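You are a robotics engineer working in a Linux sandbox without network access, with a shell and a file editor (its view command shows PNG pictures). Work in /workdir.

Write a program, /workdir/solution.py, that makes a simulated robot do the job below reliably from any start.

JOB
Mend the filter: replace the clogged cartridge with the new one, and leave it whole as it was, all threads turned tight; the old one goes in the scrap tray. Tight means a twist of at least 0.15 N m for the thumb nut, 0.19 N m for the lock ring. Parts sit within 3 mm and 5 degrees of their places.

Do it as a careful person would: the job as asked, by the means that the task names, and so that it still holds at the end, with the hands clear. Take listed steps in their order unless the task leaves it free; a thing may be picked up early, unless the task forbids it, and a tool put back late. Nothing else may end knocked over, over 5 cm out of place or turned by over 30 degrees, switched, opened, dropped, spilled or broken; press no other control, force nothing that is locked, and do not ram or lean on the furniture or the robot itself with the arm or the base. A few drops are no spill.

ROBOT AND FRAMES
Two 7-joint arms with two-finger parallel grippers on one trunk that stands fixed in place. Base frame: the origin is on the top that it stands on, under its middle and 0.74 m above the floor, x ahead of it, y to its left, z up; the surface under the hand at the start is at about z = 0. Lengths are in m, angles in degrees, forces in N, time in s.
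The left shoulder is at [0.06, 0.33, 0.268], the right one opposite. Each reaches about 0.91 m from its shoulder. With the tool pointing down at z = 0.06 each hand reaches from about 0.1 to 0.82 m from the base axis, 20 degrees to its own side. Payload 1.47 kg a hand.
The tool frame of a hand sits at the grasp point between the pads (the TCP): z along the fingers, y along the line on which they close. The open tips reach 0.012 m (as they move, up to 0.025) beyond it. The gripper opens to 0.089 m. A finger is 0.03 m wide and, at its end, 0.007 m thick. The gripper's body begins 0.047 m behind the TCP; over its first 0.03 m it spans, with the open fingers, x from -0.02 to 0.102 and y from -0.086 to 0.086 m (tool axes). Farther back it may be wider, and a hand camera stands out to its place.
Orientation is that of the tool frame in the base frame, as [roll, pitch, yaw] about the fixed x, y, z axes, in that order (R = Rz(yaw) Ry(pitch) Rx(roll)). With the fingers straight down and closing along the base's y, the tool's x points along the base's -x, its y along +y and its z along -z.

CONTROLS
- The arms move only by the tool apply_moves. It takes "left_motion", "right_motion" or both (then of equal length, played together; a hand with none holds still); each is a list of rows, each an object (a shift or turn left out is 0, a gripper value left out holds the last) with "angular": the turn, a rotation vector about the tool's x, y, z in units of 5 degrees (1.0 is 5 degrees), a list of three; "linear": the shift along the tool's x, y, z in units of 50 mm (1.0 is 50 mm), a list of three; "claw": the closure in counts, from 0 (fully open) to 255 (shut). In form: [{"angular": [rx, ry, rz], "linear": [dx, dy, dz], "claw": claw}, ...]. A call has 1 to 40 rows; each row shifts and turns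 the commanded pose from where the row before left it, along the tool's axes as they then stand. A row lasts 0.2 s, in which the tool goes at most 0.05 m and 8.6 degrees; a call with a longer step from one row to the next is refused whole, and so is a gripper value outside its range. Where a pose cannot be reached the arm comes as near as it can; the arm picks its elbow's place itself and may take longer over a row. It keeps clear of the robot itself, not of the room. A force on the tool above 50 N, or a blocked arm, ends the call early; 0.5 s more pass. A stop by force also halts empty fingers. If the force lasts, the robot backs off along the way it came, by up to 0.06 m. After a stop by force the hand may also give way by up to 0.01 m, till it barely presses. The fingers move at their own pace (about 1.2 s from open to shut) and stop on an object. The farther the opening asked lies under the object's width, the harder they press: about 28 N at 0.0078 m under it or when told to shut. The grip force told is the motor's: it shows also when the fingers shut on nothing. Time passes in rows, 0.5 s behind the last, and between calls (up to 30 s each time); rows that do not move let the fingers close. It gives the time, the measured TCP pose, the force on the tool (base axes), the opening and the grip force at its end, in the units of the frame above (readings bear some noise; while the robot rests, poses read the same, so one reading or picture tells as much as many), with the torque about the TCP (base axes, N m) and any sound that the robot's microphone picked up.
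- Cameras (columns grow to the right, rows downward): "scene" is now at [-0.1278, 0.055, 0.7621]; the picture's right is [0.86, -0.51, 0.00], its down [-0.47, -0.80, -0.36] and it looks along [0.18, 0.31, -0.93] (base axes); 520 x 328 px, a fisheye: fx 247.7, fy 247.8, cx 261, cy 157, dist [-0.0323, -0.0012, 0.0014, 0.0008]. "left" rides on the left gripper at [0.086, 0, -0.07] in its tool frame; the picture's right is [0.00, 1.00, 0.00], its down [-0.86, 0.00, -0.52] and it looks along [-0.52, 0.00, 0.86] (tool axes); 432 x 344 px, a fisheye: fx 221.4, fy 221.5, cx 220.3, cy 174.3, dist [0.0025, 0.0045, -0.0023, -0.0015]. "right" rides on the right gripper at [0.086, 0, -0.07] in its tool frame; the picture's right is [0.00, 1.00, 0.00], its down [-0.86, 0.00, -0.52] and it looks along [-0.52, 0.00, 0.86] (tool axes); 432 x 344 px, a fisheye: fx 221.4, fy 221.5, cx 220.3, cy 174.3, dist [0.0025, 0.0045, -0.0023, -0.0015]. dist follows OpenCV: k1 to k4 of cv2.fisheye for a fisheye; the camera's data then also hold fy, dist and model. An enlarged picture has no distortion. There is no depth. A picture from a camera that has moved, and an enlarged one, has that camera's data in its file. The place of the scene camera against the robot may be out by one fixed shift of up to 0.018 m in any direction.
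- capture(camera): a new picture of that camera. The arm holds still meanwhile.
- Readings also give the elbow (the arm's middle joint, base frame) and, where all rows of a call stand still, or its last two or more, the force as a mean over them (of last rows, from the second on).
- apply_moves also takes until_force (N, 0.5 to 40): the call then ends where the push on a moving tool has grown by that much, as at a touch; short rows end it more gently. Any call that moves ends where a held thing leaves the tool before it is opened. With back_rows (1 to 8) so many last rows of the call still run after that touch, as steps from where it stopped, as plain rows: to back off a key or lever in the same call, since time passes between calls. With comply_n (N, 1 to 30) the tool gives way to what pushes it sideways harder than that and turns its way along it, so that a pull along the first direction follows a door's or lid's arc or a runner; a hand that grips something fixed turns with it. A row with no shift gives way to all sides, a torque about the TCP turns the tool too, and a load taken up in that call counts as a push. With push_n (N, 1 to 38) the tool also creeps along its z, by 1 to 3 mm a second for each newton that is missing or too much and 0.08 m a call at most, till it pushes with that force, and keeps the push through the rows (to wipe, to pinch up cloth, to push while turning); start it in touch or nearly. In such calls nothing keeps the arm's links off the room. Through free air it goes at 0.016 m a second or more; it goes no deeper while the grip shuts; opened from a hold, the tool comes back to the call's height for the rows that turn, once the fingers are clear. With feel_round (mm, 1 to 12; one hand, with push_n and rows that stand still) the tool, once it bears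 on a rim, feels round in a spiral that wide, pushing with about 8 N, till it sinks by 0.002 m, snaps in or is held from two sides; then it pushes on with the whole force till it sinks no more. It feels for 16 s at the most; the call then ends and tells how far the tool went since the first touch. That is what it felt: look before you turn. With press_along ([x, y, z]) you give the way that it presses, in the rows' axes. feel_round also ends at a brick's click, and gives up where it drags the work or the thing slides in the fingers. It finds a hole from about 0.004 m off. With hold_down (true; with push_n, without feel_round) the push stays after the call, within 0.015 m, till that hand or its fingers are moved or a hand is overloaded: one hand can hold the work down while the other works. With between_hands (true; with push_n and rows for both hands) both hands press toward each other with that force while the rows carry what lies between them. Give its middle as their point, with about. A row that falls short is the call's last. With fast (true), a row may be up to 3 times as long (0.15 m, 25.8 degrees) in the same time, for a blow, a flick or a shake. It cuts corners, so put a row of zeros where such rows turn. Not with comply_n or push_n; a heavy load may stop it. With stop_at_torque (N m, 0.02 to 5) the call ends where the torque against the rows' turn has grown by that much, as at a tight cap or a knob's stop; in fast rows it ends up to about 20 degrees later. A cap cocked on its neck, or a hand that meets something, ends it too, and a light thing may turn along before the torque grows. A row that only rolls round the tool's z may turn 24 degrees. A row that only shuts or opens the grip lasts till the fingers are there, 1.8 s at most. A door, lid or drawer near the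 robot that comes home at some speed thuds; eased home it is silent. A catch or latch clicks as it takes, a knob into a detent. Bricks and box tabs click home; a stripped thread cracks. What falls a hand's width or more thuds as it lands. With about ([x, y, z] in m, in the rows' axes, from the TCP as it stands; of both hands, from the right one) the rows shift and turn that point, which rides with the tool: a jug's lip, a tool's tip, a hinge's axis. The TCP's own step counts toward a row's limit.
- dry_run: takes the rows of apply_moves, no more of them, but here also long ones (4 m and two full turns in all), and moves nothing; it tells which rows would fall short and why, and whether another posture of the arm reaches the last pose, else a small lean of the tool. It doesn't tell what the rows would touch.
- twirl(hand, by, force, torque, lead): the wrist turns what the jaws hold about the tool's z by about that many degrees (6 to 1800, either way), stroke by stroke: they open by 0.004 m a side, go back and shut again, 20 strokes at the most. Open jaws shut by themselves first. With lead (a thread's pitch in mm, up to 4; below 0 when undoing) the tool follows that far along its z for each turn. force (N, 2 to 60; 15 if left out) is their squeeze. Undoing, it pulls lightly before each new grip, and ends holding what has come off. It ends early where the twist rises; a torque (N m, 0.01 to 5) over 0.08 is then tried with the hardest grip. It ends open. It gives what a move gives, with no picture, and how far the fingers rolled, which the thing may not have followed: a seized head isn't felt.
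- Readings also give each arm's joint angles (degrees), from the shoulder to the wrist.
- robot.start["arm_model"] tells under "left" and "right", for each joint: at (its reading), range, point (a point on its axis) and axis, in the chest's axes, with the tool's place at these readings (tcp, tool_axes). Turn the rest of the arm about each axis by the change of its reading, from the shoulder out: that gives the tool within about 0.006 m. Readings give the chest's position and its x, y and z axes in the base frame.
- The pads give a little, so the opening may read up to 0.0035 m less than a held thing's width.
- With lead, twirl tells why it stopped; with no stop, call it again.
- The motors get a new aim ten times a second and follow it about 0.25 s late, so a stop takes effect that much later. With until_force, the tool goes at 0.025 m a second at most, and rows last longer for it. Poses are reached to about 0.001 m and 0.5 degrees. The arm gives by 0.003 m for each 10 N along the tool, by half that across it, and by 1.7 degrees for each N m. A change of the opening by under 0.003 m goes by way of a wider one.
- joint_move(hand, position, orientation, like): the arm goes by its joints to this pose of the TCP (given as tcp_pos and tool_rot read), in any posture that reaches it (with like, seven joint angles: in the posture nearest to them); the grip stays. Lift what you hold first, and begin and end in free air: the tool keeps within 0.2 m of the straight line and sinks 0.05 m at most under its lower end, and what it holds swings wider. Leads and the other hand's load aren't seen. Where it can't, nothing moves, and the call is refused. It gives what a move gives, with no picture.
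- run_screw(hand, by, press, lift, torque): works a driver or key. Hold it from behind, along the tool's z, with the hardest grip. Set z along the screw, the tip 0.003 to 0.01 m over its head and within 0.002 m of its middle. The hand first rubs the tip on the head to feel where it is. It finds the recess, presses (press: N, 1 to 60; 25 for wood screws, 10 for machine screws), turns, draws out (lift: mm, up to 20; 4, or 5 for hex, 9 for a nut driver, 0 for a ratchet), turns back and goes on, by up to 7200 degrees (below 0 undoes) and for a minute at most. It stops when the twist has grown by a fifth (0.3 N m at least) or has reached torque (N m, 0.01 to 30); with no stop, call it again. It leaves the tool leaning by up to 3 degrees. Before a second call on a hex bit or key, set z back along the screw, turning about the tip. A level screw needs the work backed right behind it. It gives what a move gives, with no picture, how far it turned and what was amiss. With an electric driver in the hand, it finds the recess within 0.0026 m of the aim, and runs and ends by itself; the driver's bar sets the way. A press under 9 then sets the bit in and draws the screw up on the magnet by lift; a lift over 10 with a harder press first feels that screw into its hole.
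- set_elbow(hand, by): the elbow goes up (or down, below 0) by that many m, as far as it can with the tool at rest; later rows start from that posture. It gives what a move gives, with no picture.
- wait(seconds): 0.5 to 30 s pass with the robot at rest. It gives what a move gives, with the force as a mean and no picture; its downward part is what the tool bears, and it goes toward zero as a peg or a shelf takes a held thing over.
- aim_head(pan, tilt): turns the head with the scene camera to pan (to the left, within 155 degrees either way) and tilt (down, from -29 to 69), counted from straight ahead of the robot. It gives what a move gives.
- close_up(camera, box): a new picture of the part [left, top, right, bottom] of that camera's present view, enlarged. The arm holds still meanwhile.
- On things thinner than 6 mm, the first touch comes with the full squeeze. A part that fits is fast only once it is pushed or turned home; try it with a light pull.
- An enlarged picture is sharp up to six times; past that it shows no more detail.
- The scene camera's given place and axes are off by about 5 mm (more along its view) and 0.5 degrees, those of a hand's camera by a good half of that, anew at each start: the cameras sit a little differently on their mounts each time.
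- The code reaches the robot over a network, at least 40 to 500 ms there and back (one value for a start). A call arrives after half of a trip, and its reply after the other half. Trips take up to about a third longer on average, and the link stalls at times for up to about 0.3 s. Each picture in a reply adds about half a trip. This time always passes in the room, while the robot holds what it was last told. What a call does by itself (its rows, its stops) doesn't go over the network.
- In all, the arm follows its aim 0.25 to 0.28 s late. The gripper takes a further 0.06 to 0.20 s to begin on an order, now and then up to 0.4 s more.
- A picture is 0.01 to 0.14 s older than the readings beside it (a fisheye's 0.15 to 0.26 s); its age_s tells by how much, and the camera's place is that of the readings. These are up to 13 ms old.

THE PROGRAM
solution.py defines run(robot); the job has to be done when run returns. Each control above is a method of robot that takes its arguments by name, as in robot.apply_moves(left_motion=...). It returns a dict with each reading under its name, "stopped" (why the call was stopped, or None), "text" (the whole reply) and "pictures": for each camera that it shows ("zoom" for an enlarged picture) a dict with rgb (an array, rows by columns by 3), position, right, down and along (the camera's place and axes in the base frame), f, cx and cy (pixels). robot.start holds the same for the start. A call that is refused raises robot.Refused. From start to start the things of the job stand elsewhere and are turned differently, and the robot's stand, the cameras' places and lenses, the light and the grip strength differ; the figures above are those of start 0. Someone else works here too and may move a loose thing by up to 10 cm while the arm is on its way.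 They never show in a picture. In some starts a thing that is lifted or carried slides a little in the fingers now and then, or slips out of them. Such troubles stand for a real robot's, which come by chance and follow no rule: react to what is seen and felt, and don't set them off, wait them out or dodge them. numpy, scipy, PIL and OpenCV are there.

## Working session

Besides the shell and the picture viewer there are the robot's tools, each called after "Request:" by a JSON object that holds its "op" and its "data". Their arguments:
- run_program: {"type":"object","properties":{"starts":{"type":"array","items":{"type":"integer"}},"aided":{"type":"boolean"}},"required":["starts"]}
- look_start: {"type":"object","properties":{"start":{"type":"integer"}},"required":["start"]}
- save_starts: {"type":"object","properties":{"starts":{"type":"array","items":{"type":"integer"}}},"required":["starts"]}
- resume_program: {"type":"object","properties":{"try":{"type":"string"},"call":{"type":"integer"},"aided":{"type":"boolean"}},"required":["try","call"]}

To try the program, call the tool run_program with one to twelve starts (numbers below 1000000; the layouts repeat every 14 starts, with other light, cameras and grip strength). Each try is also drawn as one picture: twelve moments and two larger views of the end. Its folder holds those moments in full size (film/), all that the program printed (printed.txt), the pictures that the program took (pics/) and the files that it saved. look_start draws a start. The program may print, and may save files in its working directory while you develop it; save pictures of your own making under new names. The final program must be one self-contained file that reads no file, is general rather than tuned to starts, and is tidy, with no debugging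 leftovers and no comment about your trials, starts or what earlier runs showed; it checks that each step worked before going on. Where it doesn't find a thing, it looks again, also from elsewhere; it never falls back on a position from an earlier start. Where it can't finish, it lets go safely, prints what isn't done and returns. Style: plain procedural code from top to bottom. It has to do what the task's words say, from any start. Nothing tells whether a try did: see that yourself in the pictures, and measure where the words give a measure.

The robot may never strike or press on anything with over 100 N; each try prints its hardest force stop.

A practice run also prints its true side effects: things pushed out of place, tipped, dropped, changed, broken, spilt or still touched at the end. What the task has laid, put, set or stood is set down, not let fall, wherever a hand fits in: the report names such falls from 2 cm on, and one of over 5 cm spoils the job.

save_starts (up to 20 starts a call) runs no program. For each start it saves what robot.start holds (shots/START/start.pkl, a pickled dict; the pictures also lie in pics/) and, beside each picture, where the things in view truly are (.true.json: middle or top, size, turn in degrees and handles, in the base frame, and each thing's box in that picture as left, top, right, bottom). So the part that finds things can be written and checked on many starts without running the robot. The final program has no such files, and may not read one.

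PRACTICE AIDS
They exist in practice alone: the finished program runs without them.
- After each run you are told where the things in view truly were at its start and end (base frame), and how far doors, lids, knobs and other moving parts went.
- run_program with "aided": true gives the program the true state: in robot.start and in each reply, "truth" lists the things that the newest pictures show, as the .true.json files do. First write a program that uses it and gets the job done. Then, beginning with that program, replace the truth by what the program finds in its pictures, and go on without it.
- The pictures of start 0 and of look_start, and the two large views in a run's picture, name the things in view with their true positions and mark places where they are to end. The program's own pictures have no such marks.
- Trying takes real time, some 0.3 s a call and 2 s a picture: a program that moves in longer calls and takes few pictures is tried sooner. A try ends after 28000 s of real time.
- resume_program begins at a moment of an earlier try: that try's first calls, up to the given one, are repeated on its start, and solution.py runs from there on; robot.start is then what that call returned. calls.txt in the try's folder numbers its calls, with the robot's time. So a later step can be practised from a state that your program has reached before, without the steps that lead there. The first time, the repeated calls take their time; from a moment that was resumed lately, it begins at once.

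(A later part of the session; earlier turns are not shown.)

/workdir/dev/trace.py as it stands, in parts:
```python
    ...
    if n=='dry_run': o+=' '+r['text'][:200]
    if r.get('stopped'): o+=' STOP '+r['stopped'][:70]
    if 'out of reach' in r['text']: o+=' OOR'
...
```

```bash
cd /workdir && sed -i "s/o+=' STOP '+r\['stopped'\]\[:70\]/o+=' STOP '+r['stopped'].replace('stopped in ','').replace(' (left hand)','').replace('the force on the tool changed by as much as was asked','touch').split(';')[0][:90]/" dev/trace.py && python dev/trace.py 020_start1 770 875 "filter bowl" "lock ring" | cut -c1-230; echo; python dev/trace.py 020_start5 630 700 "thumb nut" | cut -c1-200
```

```text
497 770 screw_down/stroke p277.5,260.5,139.2 y5 F0,-0,0 Tz0.01 w35.6 [filter [0.316, 0.137, 0.052] y-90.0 t0] [lock r [0.316, 0.137, 0.009] y-65.0 t0]
498 771 screw_down/stroke p277.4,260.5,139.1 y5 F0,0,-1 Tz-0.01 w35.6
499 772 screw_down/stroke/set_opening p277.4,260.1,139.1 y5 F-0,-2,0 Tz-0.06 w24.9
500 776 screw_down/stroke p277.0,260.0,138.1 y-40 F-1,-0,1 Tz0.23 w24.4
501 777 set_opening p277.0,260.0,138.0 y-40 F-0,-1,0 Tz0.00 w42.7
502 779  p276.6,260.4,176.2 y-40 F-0,-0,-0 Tz0.03 w42.7
     measure thumb nut guess [0.2775 0.2603 0.111 ] -> [0.2774 0.2602 0.111 ] axis [0.2775 0.2603 0.    ] shift [-0.0021 -0.0018 -0.0048]
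     STEP 11 put_in ['bowl']
506 782 take/approach/travel p316.8,138.8,175.6 y-40 F1,1,0 Tz0.00 w42.7
507 782 take/approach/travel p315.4,138.9,152.1 y-40 F1,-0,-0 Tz0.02 w42.7
508 784 take/approach/set_opening p315.3,139.0,152.1 y-40 F0,-1,0 Tz0.00 w63.6
     measure bowl guess [0.3164 0.1387 0.    ] -> [0.3165 0.1373 0.    ] axis [0.2775 0.2603 0.    ] shift [-0.0021 -0.0018 -0.0048]
511 788 take p317.7,138.7,73.3 y-40 F0,-1,0 Tz-0.01 w63.6
512 790 take/set_opening p317.7,138.6,73.5 y-40 F-1,-0,-0 Tz0.01 w41.3 [filter [0.318, 0.139, 0.052] y-89.0 t0] [lock r [0.317, 0.138, 0.009] y-66.0 t0]
513 791 take/lift_clear/move_to_height p317.4,137.5,103.5 y-40 F0,-0,-1 Tz-0.02 w41.0 [filter [0.316, 0.138, 0.066] y-84.0 t0] [lock r [0.316, 0.138, 0.015] y-64.0 t0]
514 793 slip_on/travel/move_to_height p316.9,138.5,238.4 y-40 F-0,1,-0 Tz0.03 w41.0 [filter [0.316, 0.139, 0.201] y-84.0 t0] [lock r [0.317, 0.139, 0.15] y-64.0 t0]
515 795 slip_on/travel p277.0,261.0,238.5 y-40 F-0,0,-1 Tz-0.04 w41.0 [filter [0.276, 0.262, 0.201] y-84.0 t0] [lock r [0.277, 0.261, 0.15] y-64.0 t0]
516 796 slip_on/settle p277.2,259.9,212.5 y-40 F0,0,-1 Tz0.02 w41.0 [filter [0.276, 0.261, 0.175] y-84.0 t0] [lock r [0.277, 0.26, 0.124] y-64.0 t0]
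517 797 slip_on/settle p277.5,260.5,213.6 y-40 F-0,0,-0 Tz-0.04 w41.0 [filter [0.277, 0.261, 0.176] y-84.0 t1] [lock r [0.278, 0.26, 0.125] y-64.0 t1]
518 803 slip_on/move_to_height p278.1,259.9,141.1 y-40 F0,0,0 Tz-0.01 w41.0 STOP row 27: touch [filter [0.277, 0.26, 0.104] y-84.0 t1] [lock r [0.277, 0.26, 0.059] y-64.0 t0]
519 820 slip_on/press_down p277.0,259.2,140.8 y-39 F2,1,8 Tz0.03 w41.0 [filter [0.277, 0.26, 0.104] y-84.0 t0]
520 821 slip_on/move_to_height p277.0,259.3,140.8 y-39 F1,-0,1 Tz-0.03 w41.0 STOP row 2: touch [filter [0.276, 0.26, 0.104] y-84.0 t0]
521 838 slip_on/press_down p276.9,261.4,141.0 y-40 F2,-7,7 Tz0.05 w41.0 [filter [0.277, 0.261, 0.104] y-84.0 t1] [lock r [0.277, 0.26, 0.059] y-65.0 t0]
522 839 slip_on/move_to_height p276.6,261.4,141.4 y-40 F1,-3,-1 Tz0.00 w41.0 STOP row 2: touch [filter [0.276, 0.261, 0.104] y-84.0 t1]
523 856 slip_on/press_down p275.5,259.6,140.6 y-40 F3,-3,11 Tz-0.03 w41.0 [filter [0.275, 0.26, 0.104] y-85.0 t1]
524 860 slip_on/lift_clear p274.8,260.8,146.1 y-10 F8,-6,-3 Tz-0.01 w41.0 [filter [0.275, 0.261, 0.11] y-55.0 t3] [lock r [0.277, 0.26, 0.059] y-61.0 t0]
525 864 slip_on/lift_clear/move_to_height p273.9,260.8,217.7 y-10 F-0,0,-1 Tz0.04 w41.0 [filter [0.274, 0.262, 0.181] y-55.0 t2] [lock r [0.275, 0.261, 0.13] y-73.0 t2]
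526 865 ide/stand_at/travel/move_to_height p272.6,261.3,236.8 y-10 F-0,0,-1 Tz-0.03 w41.0 [filter [0.272, 0.262, 0.2] y-55.0 t2] [lock r [0.274, 0.262, 0.149] y-73.0 t2]
527 866 lip_on/stand_aside/stand_at/travel p227.5,139.9,239.4 y-10 F-0,0,-0 Tz0.02 w41.0 [filter [0.227, 0.14, 0.202] y-55.0 t1] [lock r [0.227, 0.138, 0.151] y-73.0 t1]
528 868 lip_on/stand_aside/stand_at/travel p230.8,142.1,133.0 y-10 F0,0,-1 Tz0.02 w41.0 [filter [0.23, 0.142, 0.096] y-55.0 t2] [lock r [0.23, 0.141, 0.045] y-73.0 t2]
529 871 slip_on/stand_aside/stand_at p227.1,139.3,88.8 y-10 F-0,0,2 Tz0.00 w41.0 STOP row 10: touch [filter [0.226, 0.139, 0.052] y-55.0 t2] [lock r [0.228, 0.138, 0.009] y-73.0 t0]
     PRINT Trying again: stopped while lowering the bowl: stopped in row 10 (left hand): the force on the tool changed by as much as was asked; the commanded pose now lies on the row's line, as far along a
530 873 slip_on/travel/move_to_height p226.7,141.2,238.9 y-10 F0,-0,-1 Tz-0.03 w41.0 [filter [0.226, 0.141, 0.202] y-55.0 t1] [lock r [0.228, 0.14, 0.151] y-73.0 t1]

369 632 take p205.7,52.8,27.8 y-124 F-1,1,0 Tz-0.01 w46.8 [thumb  [0.205, 0.052, 0.008] y-157.0 t0]
370 634 take/set_opening p205.6,52.9,27.8 y-124 F0,-0,-1 Tz0.00 w24.4 [thumb  [0.205, 0.052, 0.008] y-157.0 t1]
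371 636 take/lift_clear/move_to_height p205.8,52.7,58.2 y-124 F-0,0,-0 Tz0.00 w24.4 [thumb  [0.205, 0.052, 0.038] y-157.0 t1]
372 638 slip_on/travel/move_to_height p204.8,52.6,179.8 y-124 F-0,-1,-1 Tz0.01 w15.9 [thumb  [0.256, 0.009, 0.008] y-102.0 t180]
     PRINT Trying again: the thumb nut slipped out of the fingers.
373 639 take/approach/travel p204.9,52.4,179.5 y-124 F-0,-0,-2 Tz-0.01 w15.9 STOP stopped: the held thing left the tool
     PRINT Trying again: stopped while travelling: stopped (left hand): the held thing left the tool; the commanded pose is now the measured one.
374 641 take/approach/travel p204.9,52.4,179.5 y-124 F-0,-1,1 Tz0.00 w15.9
375 642 take/approach/travel p202.3,53.3,65.6 y-124 F-0,1,-0 Tz0.03 w15.9
376 644 take/approach/set_opening p202.5,53.2,65.8 y-124 F-1,1,-1 Tz0.03 w46.6
     measure thumb nut guess [0.2048 0.0526 0.    ] -> None axis [0.2769 0.1596 0.    ] shift [-0.0006  0.0004 -0.0004]
379 646 ake/approach/travel/move_to_height p203.5,52.7,131.6 y-124 F0,1,-0 Tz0.01 w46.6
380 647 take/approach/travel p253.7,8.5,129.9 y-124 F-0,-1,0 Tz-0.01 w46.6
381 649 take/approach/travel p252.8,10.4,64.6 y-124 F-1,0,0 Tz0.00 w46.6
382 650 take/approach/set_opening p252.7,10.4,64.6 y-124 F-1,1,0 Tz0.03 w46.6
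     measure thumb nut guess [0.2528 0.0086 0.    ] -> [0.2543 0.0067 0.    ] axis [0.2769 0.1596 0.    ] shift [-0.0006  0.0004 -0.0004]
385 653 take p253.5,6.2,27.6 y-124 F-0,0,-1 Tz0.01 w46.6
386 654 take/set_opening p253.5,6.3,27.7 y-124 F1,-0,-0 Tz-0.03 w24.8 [thumb  [0.255, 0.009, 0.008] y-103.0 t180]
387 656 take/lift_clear/move_to_height p253.2,6.0,58.0 y-124 F-0,-1,0 Tz0.00 w24.8 [thumb  [0.255, 0.009, 0.038] y-103.0 t180]
388 658 slip_on/travel/move_to_height p252.5,6.5,181.7 y-124 F-0,-1,-0 Tz0.02 w24.8 [thumb  [0.255, 0.01, 0.162] y-103.0 t180]
389 662 slip_on/travel p277.1,160.4,180.6 y39 F-0,1,-0 Tz0.03 w24.2 [thumb  [0.274, 0.158, 0.158] y50.0 t179]
390 664 slip_on/settle p277.4,159.9,156.1 y39 F-0,0,-0 Tz0.00 w24.2 [thumb  [0.275, 0.157, 0.134] y50.0 t179]
391 665 slip_on/move_to_height p277.5,159.8,150.9 y39 F-0,1,1 Tz0.00 w24.2 STOP row 4: touch [thumb  [0.275, 0.157, 0.129] y50.0 t179]
392 672 slip_on/press_down p280.0,162.9,140.7 y39 F-0,-1,1 Tz-0.01 w24.2 STOP row 5: it sank and bears again, or is held from two sides [thumb  [0.277, 0.16, 0.119] y49.0 t180]
393 673 slip_on/move_to_height p279.8,162.7,141.4 y39 F0,-0,-1 Tz-0.01 w24.2
394 675 press_down p280.2,162.5,140.5 y39 F-1,2,5 Tz0.01 w24.2
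     STEP 10 do_up_nut []
395 677 screw_down/stroke/set_opening p280.2,162.5,140.5 y39 F1,0,-0 Tz0.02 w35.7
396 678 screw_down/stroke p277.2,160.7,144.3 y39 F0,-0,0 Tz-0.05 w35.7
397 679 screw_down/stroke p277.5,160.0,144.6 y39 F0,1,-1 Tz0.01 w35.7
398 680 screw_down/stroke/set_opening p277.6,159.8,144.2 y39 F0,-0,0 Tz0.00 w24.5
399 683 screw_down/stroke p276.6,160.1,143.9 y-115 F-0,0,1 Tz-0.03 w24.5 [thumb  [0.277, 0.16, 0.119] y-105.0 t180]
400 684 screw_down/stroke/set_opening p276.7,160.1,143.9 y-115 F1,0,-1 Tz0.00 w35.3
401 687 screw_down/stroke p276.9,159.6,144.5 y39 F1,1,0 Tz-0.01 w35.3
402 688 screw_down/stroke p276.6,159.7,144.1 y39 F0,-0,0 Tz-0.02 w35.3
403 689 screw_down/stroke/set_opening p276.6,159.7,144.2 y39 F-1,-1,1 Tz-0.03 w25.1
404 692 screw_down/stroke p276.8,160.3,144.4 y-115 F1,4,3 Tz-0.01 w25.1 [thumb  [0.277, 0.16, 0.119] y101.0 t179]
405 693 screw_down/stroke/set_opening p276.8,160.3,144.4 y-116 F-0,-1,-0 Tz-0.06 w35.5 [thumb  [0.277, 0.16, 0.119] y101.0 t180]
406 696 screw_down/stroke p276.9,159.1,143.4 y39 F1,0,-0 Tz0.04 w35.5
407 697 screw_down/stroke p277.0,159.2,143.5 y39 F0,-1,0 Tz-0.02 w35.5
408 698 screw_down/stroke/set_opening p276.9,159.3,143.5 y39 F-1,1,0 Tz-0.02 w24.9 [thumb  [0.277, 0.16, 0.119] y102.0 t180]
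```

```bash
cd /workdir && wc -l src/*.py && cat src/00_head.py src/10_geom.py src/20_pics.py
```

```text
   65 src/00_head.py
   36 src/10_geom.py
  235 src/20_pics.py
  108 src/30_robot.py
  207 src/40_plan.py
  178 src/50_look.py
  358 src/60_work.py
 1187 total
"""Replace the clogged cartridge of the air filter.

The lock ring is turned with a slanted grip from the side; the bowl, which carries the loose ring on its
flange, the thumb nut, the baffle disc and the cartridges are handled from above.
Lengths are in metres, angles in degrees, places in the base frame.
"""
import cv2
import numpy as np
from scipy import ndimage
from scipy.optimize import least_squares
from scipy.spatial import cKDTree
from scipy.spatial.transform import Rotation

HANDS = ("left", "right")
UP = np.array([0.0, 0.0, 1.0])

# The hand: its widest opening, the arm's give per newton, the pads' middle beyond the TCP and balls around it.
WIDEST = 0.089
GIVE = np.array([0.00015, 0.00015, 0.0003])
PAD_MIDDLE = 0.012
EASY_RANGE = np.array([160, 60, 160, 167, 160, 100, 161])
HAND_BALLS = np.array(
    [(0, side * y, z, radius) for side in (-1, 1)
     for y, z, radius in ((0.025, 0.005, 0.016), (0.045, -0.025, 0.018), (0.066, -0.06, 0.022), (0.02, -0.08, 0.035))]
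    + [(0.092, 0, -0.084, 0.021), (0.055, 0, -0.11, 0.018), (-0.038, 0, -0.1, 0.025), (0, 0, -0.135, 0.053)])

# The parts. Heights count from a part's foot, which lies at "seat" in the whole filter; "grip" is the TCP's height.
# In pictures a part is known by the outline of its "rims" (radius, height) in a "material", and by a
# "mark" (material, radius, height) on the side that faces the camera.
CARTRIDGE = {"width": 0.026, "radius": 0.013, "height": 0.044, "seat": 0.057, "grip": 0.043,
             "rims": ((0.013, 0.041), (0.013, 0.044)), "material": "dark"}
PARTS = {
    "bowl": {"width": 0.042, "radius": 0.029, "height": 0.103, "seat": 0.052, "grip": 0.073,
             "rims": ((0.005, 0.093), (0.005, 0.096), (0.003, 0.1028)), "material": "brass", "mark": ("dark", 0.028, 0.01)},
    "thumb nut": {"width": 0.025, "radius": 0.013, "height": 0.015, "seat": 0.111, "grip": 0.0275,
                  "rims": ((0.0123, 0.0045), (0.0123, 0.0145)), "material": "brass", "mark": ("brass", 0.008, 0.015)},
    "baffle disc": {"width": 0.032, "radius": 0.016, "height": 0.01, "seat": 0.101, "grip": 0.026,
                    "rims": ((0.016, 0.0003), (0.016, 0.0097)), "material": "red", "mark": ("red", 0.01, 0.01)},
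    "old cartridge": dict(CARTRIDGE, mark=("brown", 0.012, 0.02)),
    "new cartridge": dict(CARTRIDGE, mark=("pale", 0.012, 0.02)),
}
ROD_TOP = 0.122
TRAY_FLOOR = 0.004
SCREW = np.array([0.03825, 0.0332, 0.0075])

# The threads: the TCP's height on the tight part, the thread's length in degrees, the twist to tighten with,
# the angle of the last firm turn after that twist is met, and the degrees per row while the part runs free.
THREADS = {
    "lock ring": {"width": 0.0565, "grip": 0.068, "pitch": 0.002, "length": 1080, "twist": 0.3, "nip": 12, "pace": 6},
    "thumb nut": {"width": 0.025, "grip": 0.1385, "pitch": 0.001, "length": 2160, "twist": 0.18, "nip": 45, "pace": 20},
}
RING_GRIP = THREADS["lock ring"]["grip"]
NUT_START = 0.1175
NUT_STROKE = 3 * 360 / 14

# The map of the bench.
CELL = 0.004
GRID = np.stack(np.meshgrid(np.arange(-0.3, 0.9, CELL), np.arange(-0.8, 0.8, CELL), indexing="ij"), -1)

# What the program knows at the moment: readings, aims, the map and the places of the things.
state = {}


class Setback(Exception):
    """A step went wrong in a way that another attempt may mend."""


# ---------------------------------------------------------------- geometry

def turn_z(angle):
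    return Rotation.from_euler("z", angle, degrees=True).as_matrix()


def tool_axes(heading, lean=0.0):
    """Fingers down, the camera's side toward heading; with a lean the fingers point toward heading too."""
    return Rotation.from_euler("yz", [-lean, heading], degrees=True).as_matrix() @ np.diag([1.0, -1.0, -1.0])


def at_height(place, z):
    return np.array([place[0], place[1], z])


def apart(places, place):
    return np.linalg.norm(np.asarray(places)[..., :2] - np.asarray(place)[:2], axis=-1)


def bearing(vector):
    return np.degrees(np.arctan2(vector[1], vector[0]))


def wrap(angle):
    return (angle + 180.0) % 360.0 - 180.0


def circle(radius, z=0.0, count=12):
    angles = np.arange(count) * 2 * np.pi / count
    return np.stack([radius * np.cos(angles), radius * np.sin(angles), np.full(count, z)], -1)


def lattice(xs, ys, zs):
    return np.array([(x, y, z) for x in xs for y in ys for z in zs], float)


# ---------------------------------------------------------------- pictures

def project(picture, points):
    offset = np.asarray(points, float) - picture["position"]
    x, y, z = offset @ picture["right"], offset @ picture["down"], offset @ picture["along"]
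    if "dist" in picture:
        radius = np.hypot(x, y) + 1e-12
        angle = np.minimum(np.arctan2(radius, z), 1.4)
        scale = angle * np.polyval([*picture["dist"][::-1], 1.0], angle ** 2) / radius
    else:
        scale = 1.0 / np.maximum(z, 1e-6)
    return np.stack([picture["cx"] + picture["f"] * scale * x,
                     picture["cy"] + picture.get("fy", picture["f"]) * scale * y], -1)


def sample(image, pixels):
    pixels = np.clip(pixels, -100, 2000).astype(np.float32)
    table = pixels if pixels.ndim == 3 else pixels[None]
    values = cv2.remap(image, table[..., 0], table[..., 1], cv2.INTER_LINEAR)
    return values if pixels.ndim == 3 else values[0]


def log_colours(picture):
    """Red against green, blue against green and brightness, on a scale that ignores the light's strength."""
    logs = np.log(cv2.GaussianBlur(picture["rgb"].astype(np.float32), (0, 0), 0.7) + 6)
    return np.dstack([logs[..., 0] - logs[..., 1], logs[..., 2] - logs[..., 1], logs.mean(2)])


def open_view(picture):
    """The pixels that show neither the lens's rim nor the camera's own open gripper."""
    rows, columns = np.indices(picture["rgb"].shape[:2])
    if "dist" not in picture:
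        return np.ones(rows.shape, np.float32)
    u, v = (columns - picture["cx"]) / picture["f"], (rows - picture["cy"]) / picture["f"]
    free = np.hypot(u, v) < 1.0
    if picture["camera"] != "scene":
        free &= (v < 0.55) & ~((v > 0.15) & (abs(u) > 0.3) & (abs(u) < 0.42 + v))
    return free.astype(np.float32)


def learn_bench_colour(pictures):
    """Each camera's colour of the bench: the yellowest large surface in front of the robot."""
    front = lattice(np.arange(0.05, 0.4, 0.01), np.arange(-0.3, 0.3, 0.01), [0.0])
    for camera in {picture["camera"] for picture in pictures}:
        colours = []
        for picture in pictures:
            if picture["camera"] == camera:
                pixels = project(picture, front)
                colours.append(sample(log_colours(picture), pixels)[sample(open_view(picture), pixels) > 0.99])
        colours = np.vstack(colours)
        blueness = np.percentile(colours[:, 1], 20)
        for _ in range(4):
            bench = np.median(colours[abs(colours[:, 1] - blueness) < 0.04], 0)
            blueness = bench[1]
        state["bench colour"][camera] = bench


def materials(picture):
    """For each material, how much each pixel looks like it, from 0 to 1."""
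    if "materials" not in picture:
        red, blue, light = np.moveaxis(log_colours(picture) - state["bench colour"][picture["camera"]], -1, 0)

        def over(value, low, high):
            return np.clip((value - low) / (high - low), 0, 1)

        looks = {
            "bench": over(abs(red), 0.1, 0.06) * over(abs(blue), 0.08, 0.05) * over(light, -1.0, -0.7),
            "red": over(red, 0.25, 0.55) * over(blue, -0.15, 0.0),
            "blue": over(blue - red, 0.5, 0.8),
            "brass": over(blue, -0.15, -0.45) * over(red, 0.4, 0.3),
            "brown": over(blue, -0.05, -0.25) * over(red, 0.1, 0.25),
            "dark": over(light, -0.45, -0.85) * over(abs(red), 0.3, 0.2) * over(abs(blue - 0.12), 0.3, 0.2),
            "pale": over(abs(blue - 0.16), 0.13, 0.09) * over(abs(red), 0.2, 0.15) * over(light, -0.6, -0.3),
            "print": over(cv2.blur(abs(light - cv2.blur(light, (7, 7))), (17, 17)), 0.02, 0.05),
            "any": 1.0,
        }
        visible = open_view(picture)
        picture["materials"] = {name: (look * visible).astype(np.float32) for name, look in looks.items()}
    return picture["materials"]


def layer(pictures, z, cells=GRID):
    """For each material, the share of the pictures that show it at height z over each cell."""
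    points = np.dstack([cells, np.full(cells.shape[:2], z)])
    sums = {}
    for picture in pictures:
        pixels = project(picture, points)
        for name, image in materials(picture).items():
            sums[name] = sums.get(name, 0) + sample(image, pixels)
    views = np.maximum(sums["any"], min(len(pictures), 3))
    return {name: total / views for name, total in sums.items()}


def spread(share, offsets):
    """The mean of a map over a pattern of offsets, around each cell."""
    steps = np.rint(np.asarray(offsets)[:, :2] / CELL).astype(int)
    pad = abs(steps).max()
    padded = np.pad(share, pad)
    rows, columns = share.shape
    return sum(padded[pad + i:pad + i + rows, pad + j:pad + j + columns] for i, j in steps) / len(steps)


def peak(score, cells=GRID):
    index = np.unravel_index(np.argmax(score), score.shape)
    return float(score[index]), cells[index]


def best_turn(score_at, yaws, cells=GRID):
    """The best (score, place, yaw) of a pattern that may be turned."""
    return max(((*peak(score_at(turn_z(yaw).T), cells), yaw) for yaw in yaws), key=lambda found: found[0])


# ---------------------------------------------------------------- finding things from afar

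def spot_filter(pictures):
    plate = spread(layer(pictures, 0.005)["blue"], circle(0.04, count=24))
    ring = spread(layer(pictures, 0.055)["dark"], circle(0.026))
    nut = spread(layer(pictures, 0.125)["brass"], circle(0.006))
    nipple = spread(layer(pictures, 0.148)["brass"], circle(0.003))
    return peak((plate * ring * nut * nipple) ** 0.25)


def spot_tray(pictures, cells=GRID):
    red = layer(pictures, 0.025, cells)["red"]
    inside = lattice(np.linspace(-0.058, 0.058, 9), np.linspace(-0.043, 0.043, 7), [0])
    outside = np.vstack([lattice([-0.08, 0.08], np.linspace(-0.04, 0.04, 5), [0]),
                         lattice(np.linspace(-0.06, 0.06, 7), [-0.065, 0.065], [0])])
    return best_turn(lambda turn: spread(red, inside @ turn) - spread(red, outside @ turn), range(0, 180, 6), cells)


def cartridge_score(pictures, cells=GRID):
    top = layer(pictures, 0.044, cells)
    side = layer(pictures, 0.012, cells)["pale"]
    return spread(top["dark"], circle(0.006)) * (1 - spread(top["dark"], circle(0.022))) ** 4 \
        * np.sqrt(spread(side, circle(0.004)) * spread(top["bench"], circle(0.026)))


def spot_leaflets(pictures):
    """The printed cards that stand on the bench: the middle of each one's front edge and the way it leans."""
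    heights = (0.03, 0.09, 0.15, 0.21)
    levels = [layer(pictures, z) for z in heights]
    cards = [level["print"] * (0.5 + 0.5 * level["pale"]) - level["bench"] for level in levels]
    ground = layer(pictures, 0.0)["bench"]
    across = np.linspace(-0.19, 0.19, 9)
    left = np.ones(ground.shape, np.float32)

    def score_at(turn):
        card = sum(spread(share, lattice([z / 2], across, [0]) @ turn) for share, z in zip(cards, heights))
        edge = spread(ground, lattice([-0.012], across, [0]) @ turn) - spread(ground, lattice([0.012], across, [0]) @ turn)
        return (card / len(heights) + edge) / 2 * left

    found = []
    for _ in range(2):
        score, place, yaw = best_turn(score_at, range(0, 360, 4))
        found.append((score, place, yaw))
        left = left * (np.linalg.norm(GRID - place, axis=-1) > 0.3)
    return found


# ---------------------------------------------------------------- measuring things from near by

def square(place, reach, step):
    ticks = np.arange(-reach, reach + step / 2, step)
    return np.stack(np.meshgrid(ticks, ticks, [0.0], indexing="ij"), -1)[:, :, 0] + place


def match(picture, name, feet):
    """How well an upright part with its foot at each of the places explains the picture, from 0 to 1."""
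    part, looks = PARTS[name], materials(picture)
    material, radius, height = part["mark"]
    toward = (picture["position"] - feet) * [1, 1, 0]
    toward /= np.linalg.norm(toward, axis=-1, keepdims=True) + 1e-9
    rim_radius, rim_height = part["rims"][-1]
    score = np.sqrt(sample(looks[material], project(picture, feet + radius * toward + height * UP))
                    * sample(looks[part["material"]], project(picture, feet + 0.7 * rim_radius * toward + rim_height * UP)))
    score[score < max(0.3, np.sort(score, axis=None)[-8000:][0] - 1e-6)] = 0
    likely = np.argwhere(score > 0)
    blur = max(0.8, 0.0006 * picture["f"] / np.linalg.norm(feet - picture["position"], axis=-1).mean())
    colours = cv2.GaussianBlur(log_colours(picture), (0, 0), blur) * np.float32([1, 1, 0.6])
    normals = circle(1.0, count=32)[:, :2]
    rims = np.vstack([circle(*rim, count=48) for rim in part["rims"]])
    for first in range(0, len(likely), 2000):
        some = tuple(likely[first:first + 2000].T)
        pixels = project(picture, feet[some][:, None] + rims)
        outline = np.take_along_axis(pixels, np.argmax(pixels @ normals.T, axis=1)[..., None], axis=1)
        contrast = np.linalg.norm(sample(colours, outline - 1.5 * blur * normals) - sample(colours, outline + 1.5 * blur * normals), axis=-1)
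        inside, outside = (sample(looks[part["material"]], outline + way * 3 * blur * normals).mean(1) for way in (-1, 1))
        score[some] = np.tanh(contrast / 0.6).mean(1) * np.clip(2 * (inside - outside), 0, 1)
    return score


def measure(view, name, guess, reach=0.006):
    """The exact place of a part that stands near the guess, or None if it is not there."""
    picture = look_closely(view, guess + PARTS[name]["height"] / 2 * UP, max(0.03, 0.6 * PARTS[name]["height"]))
    for reach, step in ((reach, 0.0005), (0.0006, 0.0001)):
        feet = square(guess, reach, step)
        score, guess = peak(match(picture, name, feet), feet)
    return guess if score > 0.4 else None


def spot_screws(picture):
    """Where the screws of the filter's plate appear: light heads with a dark socket."""
    step = 0.00025
    points = square(at_height(state["filter"], SCREW[2]), 0.065, step)
    light = sample(np.log(picture["rgb"][..., 0].astype(np.float32) + 10), project(picture, points))
    radius = np.linalg.norm(square(0, 0.005, step), axis=-1)
    socket, head, plate = (cv2.filter2D(light, -1, kernel / kernel.sum()) for kernel in (
        1.0 * (radius < 0.0013), np.exp(-((radius - 0.0028) / 0.0005) ** 2), np.exp(-((radius - 0.0045) / 0.0004) ** 2)))
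    weight = np.maximum(np.minimum(head - socket, 2 * (head - plate)) - 0.8, 0)
    blobs, count = ndimage.label(weight)
    return [np.average(points[blobs == blob], 0, weight[blobs == blob]) for blob in range(1, count + 1)]


def fit_screws(pictures):
    """The filter's axis and the camera's shift on its mount, from views of the screws from several sides."""
    sights = [(picture, screw) for picture in pictures for screw in spot_screws(picture)
              if abs(np.hypot(*(screw - state["filter"])[:2]) - np.hypot(*SCREW[:2])) < 0.015]
    if len(sights) < 2 * len(pictures):
        return None

    def misses(unknown):
        screws = at_height(unknown / 1000, 0) + lattice([-1, 1], [-1, 1], [1]) * SCREW @ turn_z(unknown[2]).T
        gaps = []
        for picture, seen in sights:
            offsets = project(picture, screws - picture["tool"] @ unknown[3:] / 1000) - project(picture, seen)
            gaps.append(offsets[np.argmin(np.linalg.norm(offsets, axis=1))])
        return np.r_[np.ravel(gaps), unknown[3:] / 10]

    fit = min((least_squares(misses, [*state["filter"][:2] * 1000, yaw, 0, 0, 0], loss="soft_l1") for yaw in range(0, 180, 30)),
              key=lambda result: result.cost)
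    if np.percentile(abs(fit.fun), 75) > 2:
        return None
    return at_height(fit.x / 1000, 0), fit.x[3:] / 1000
```

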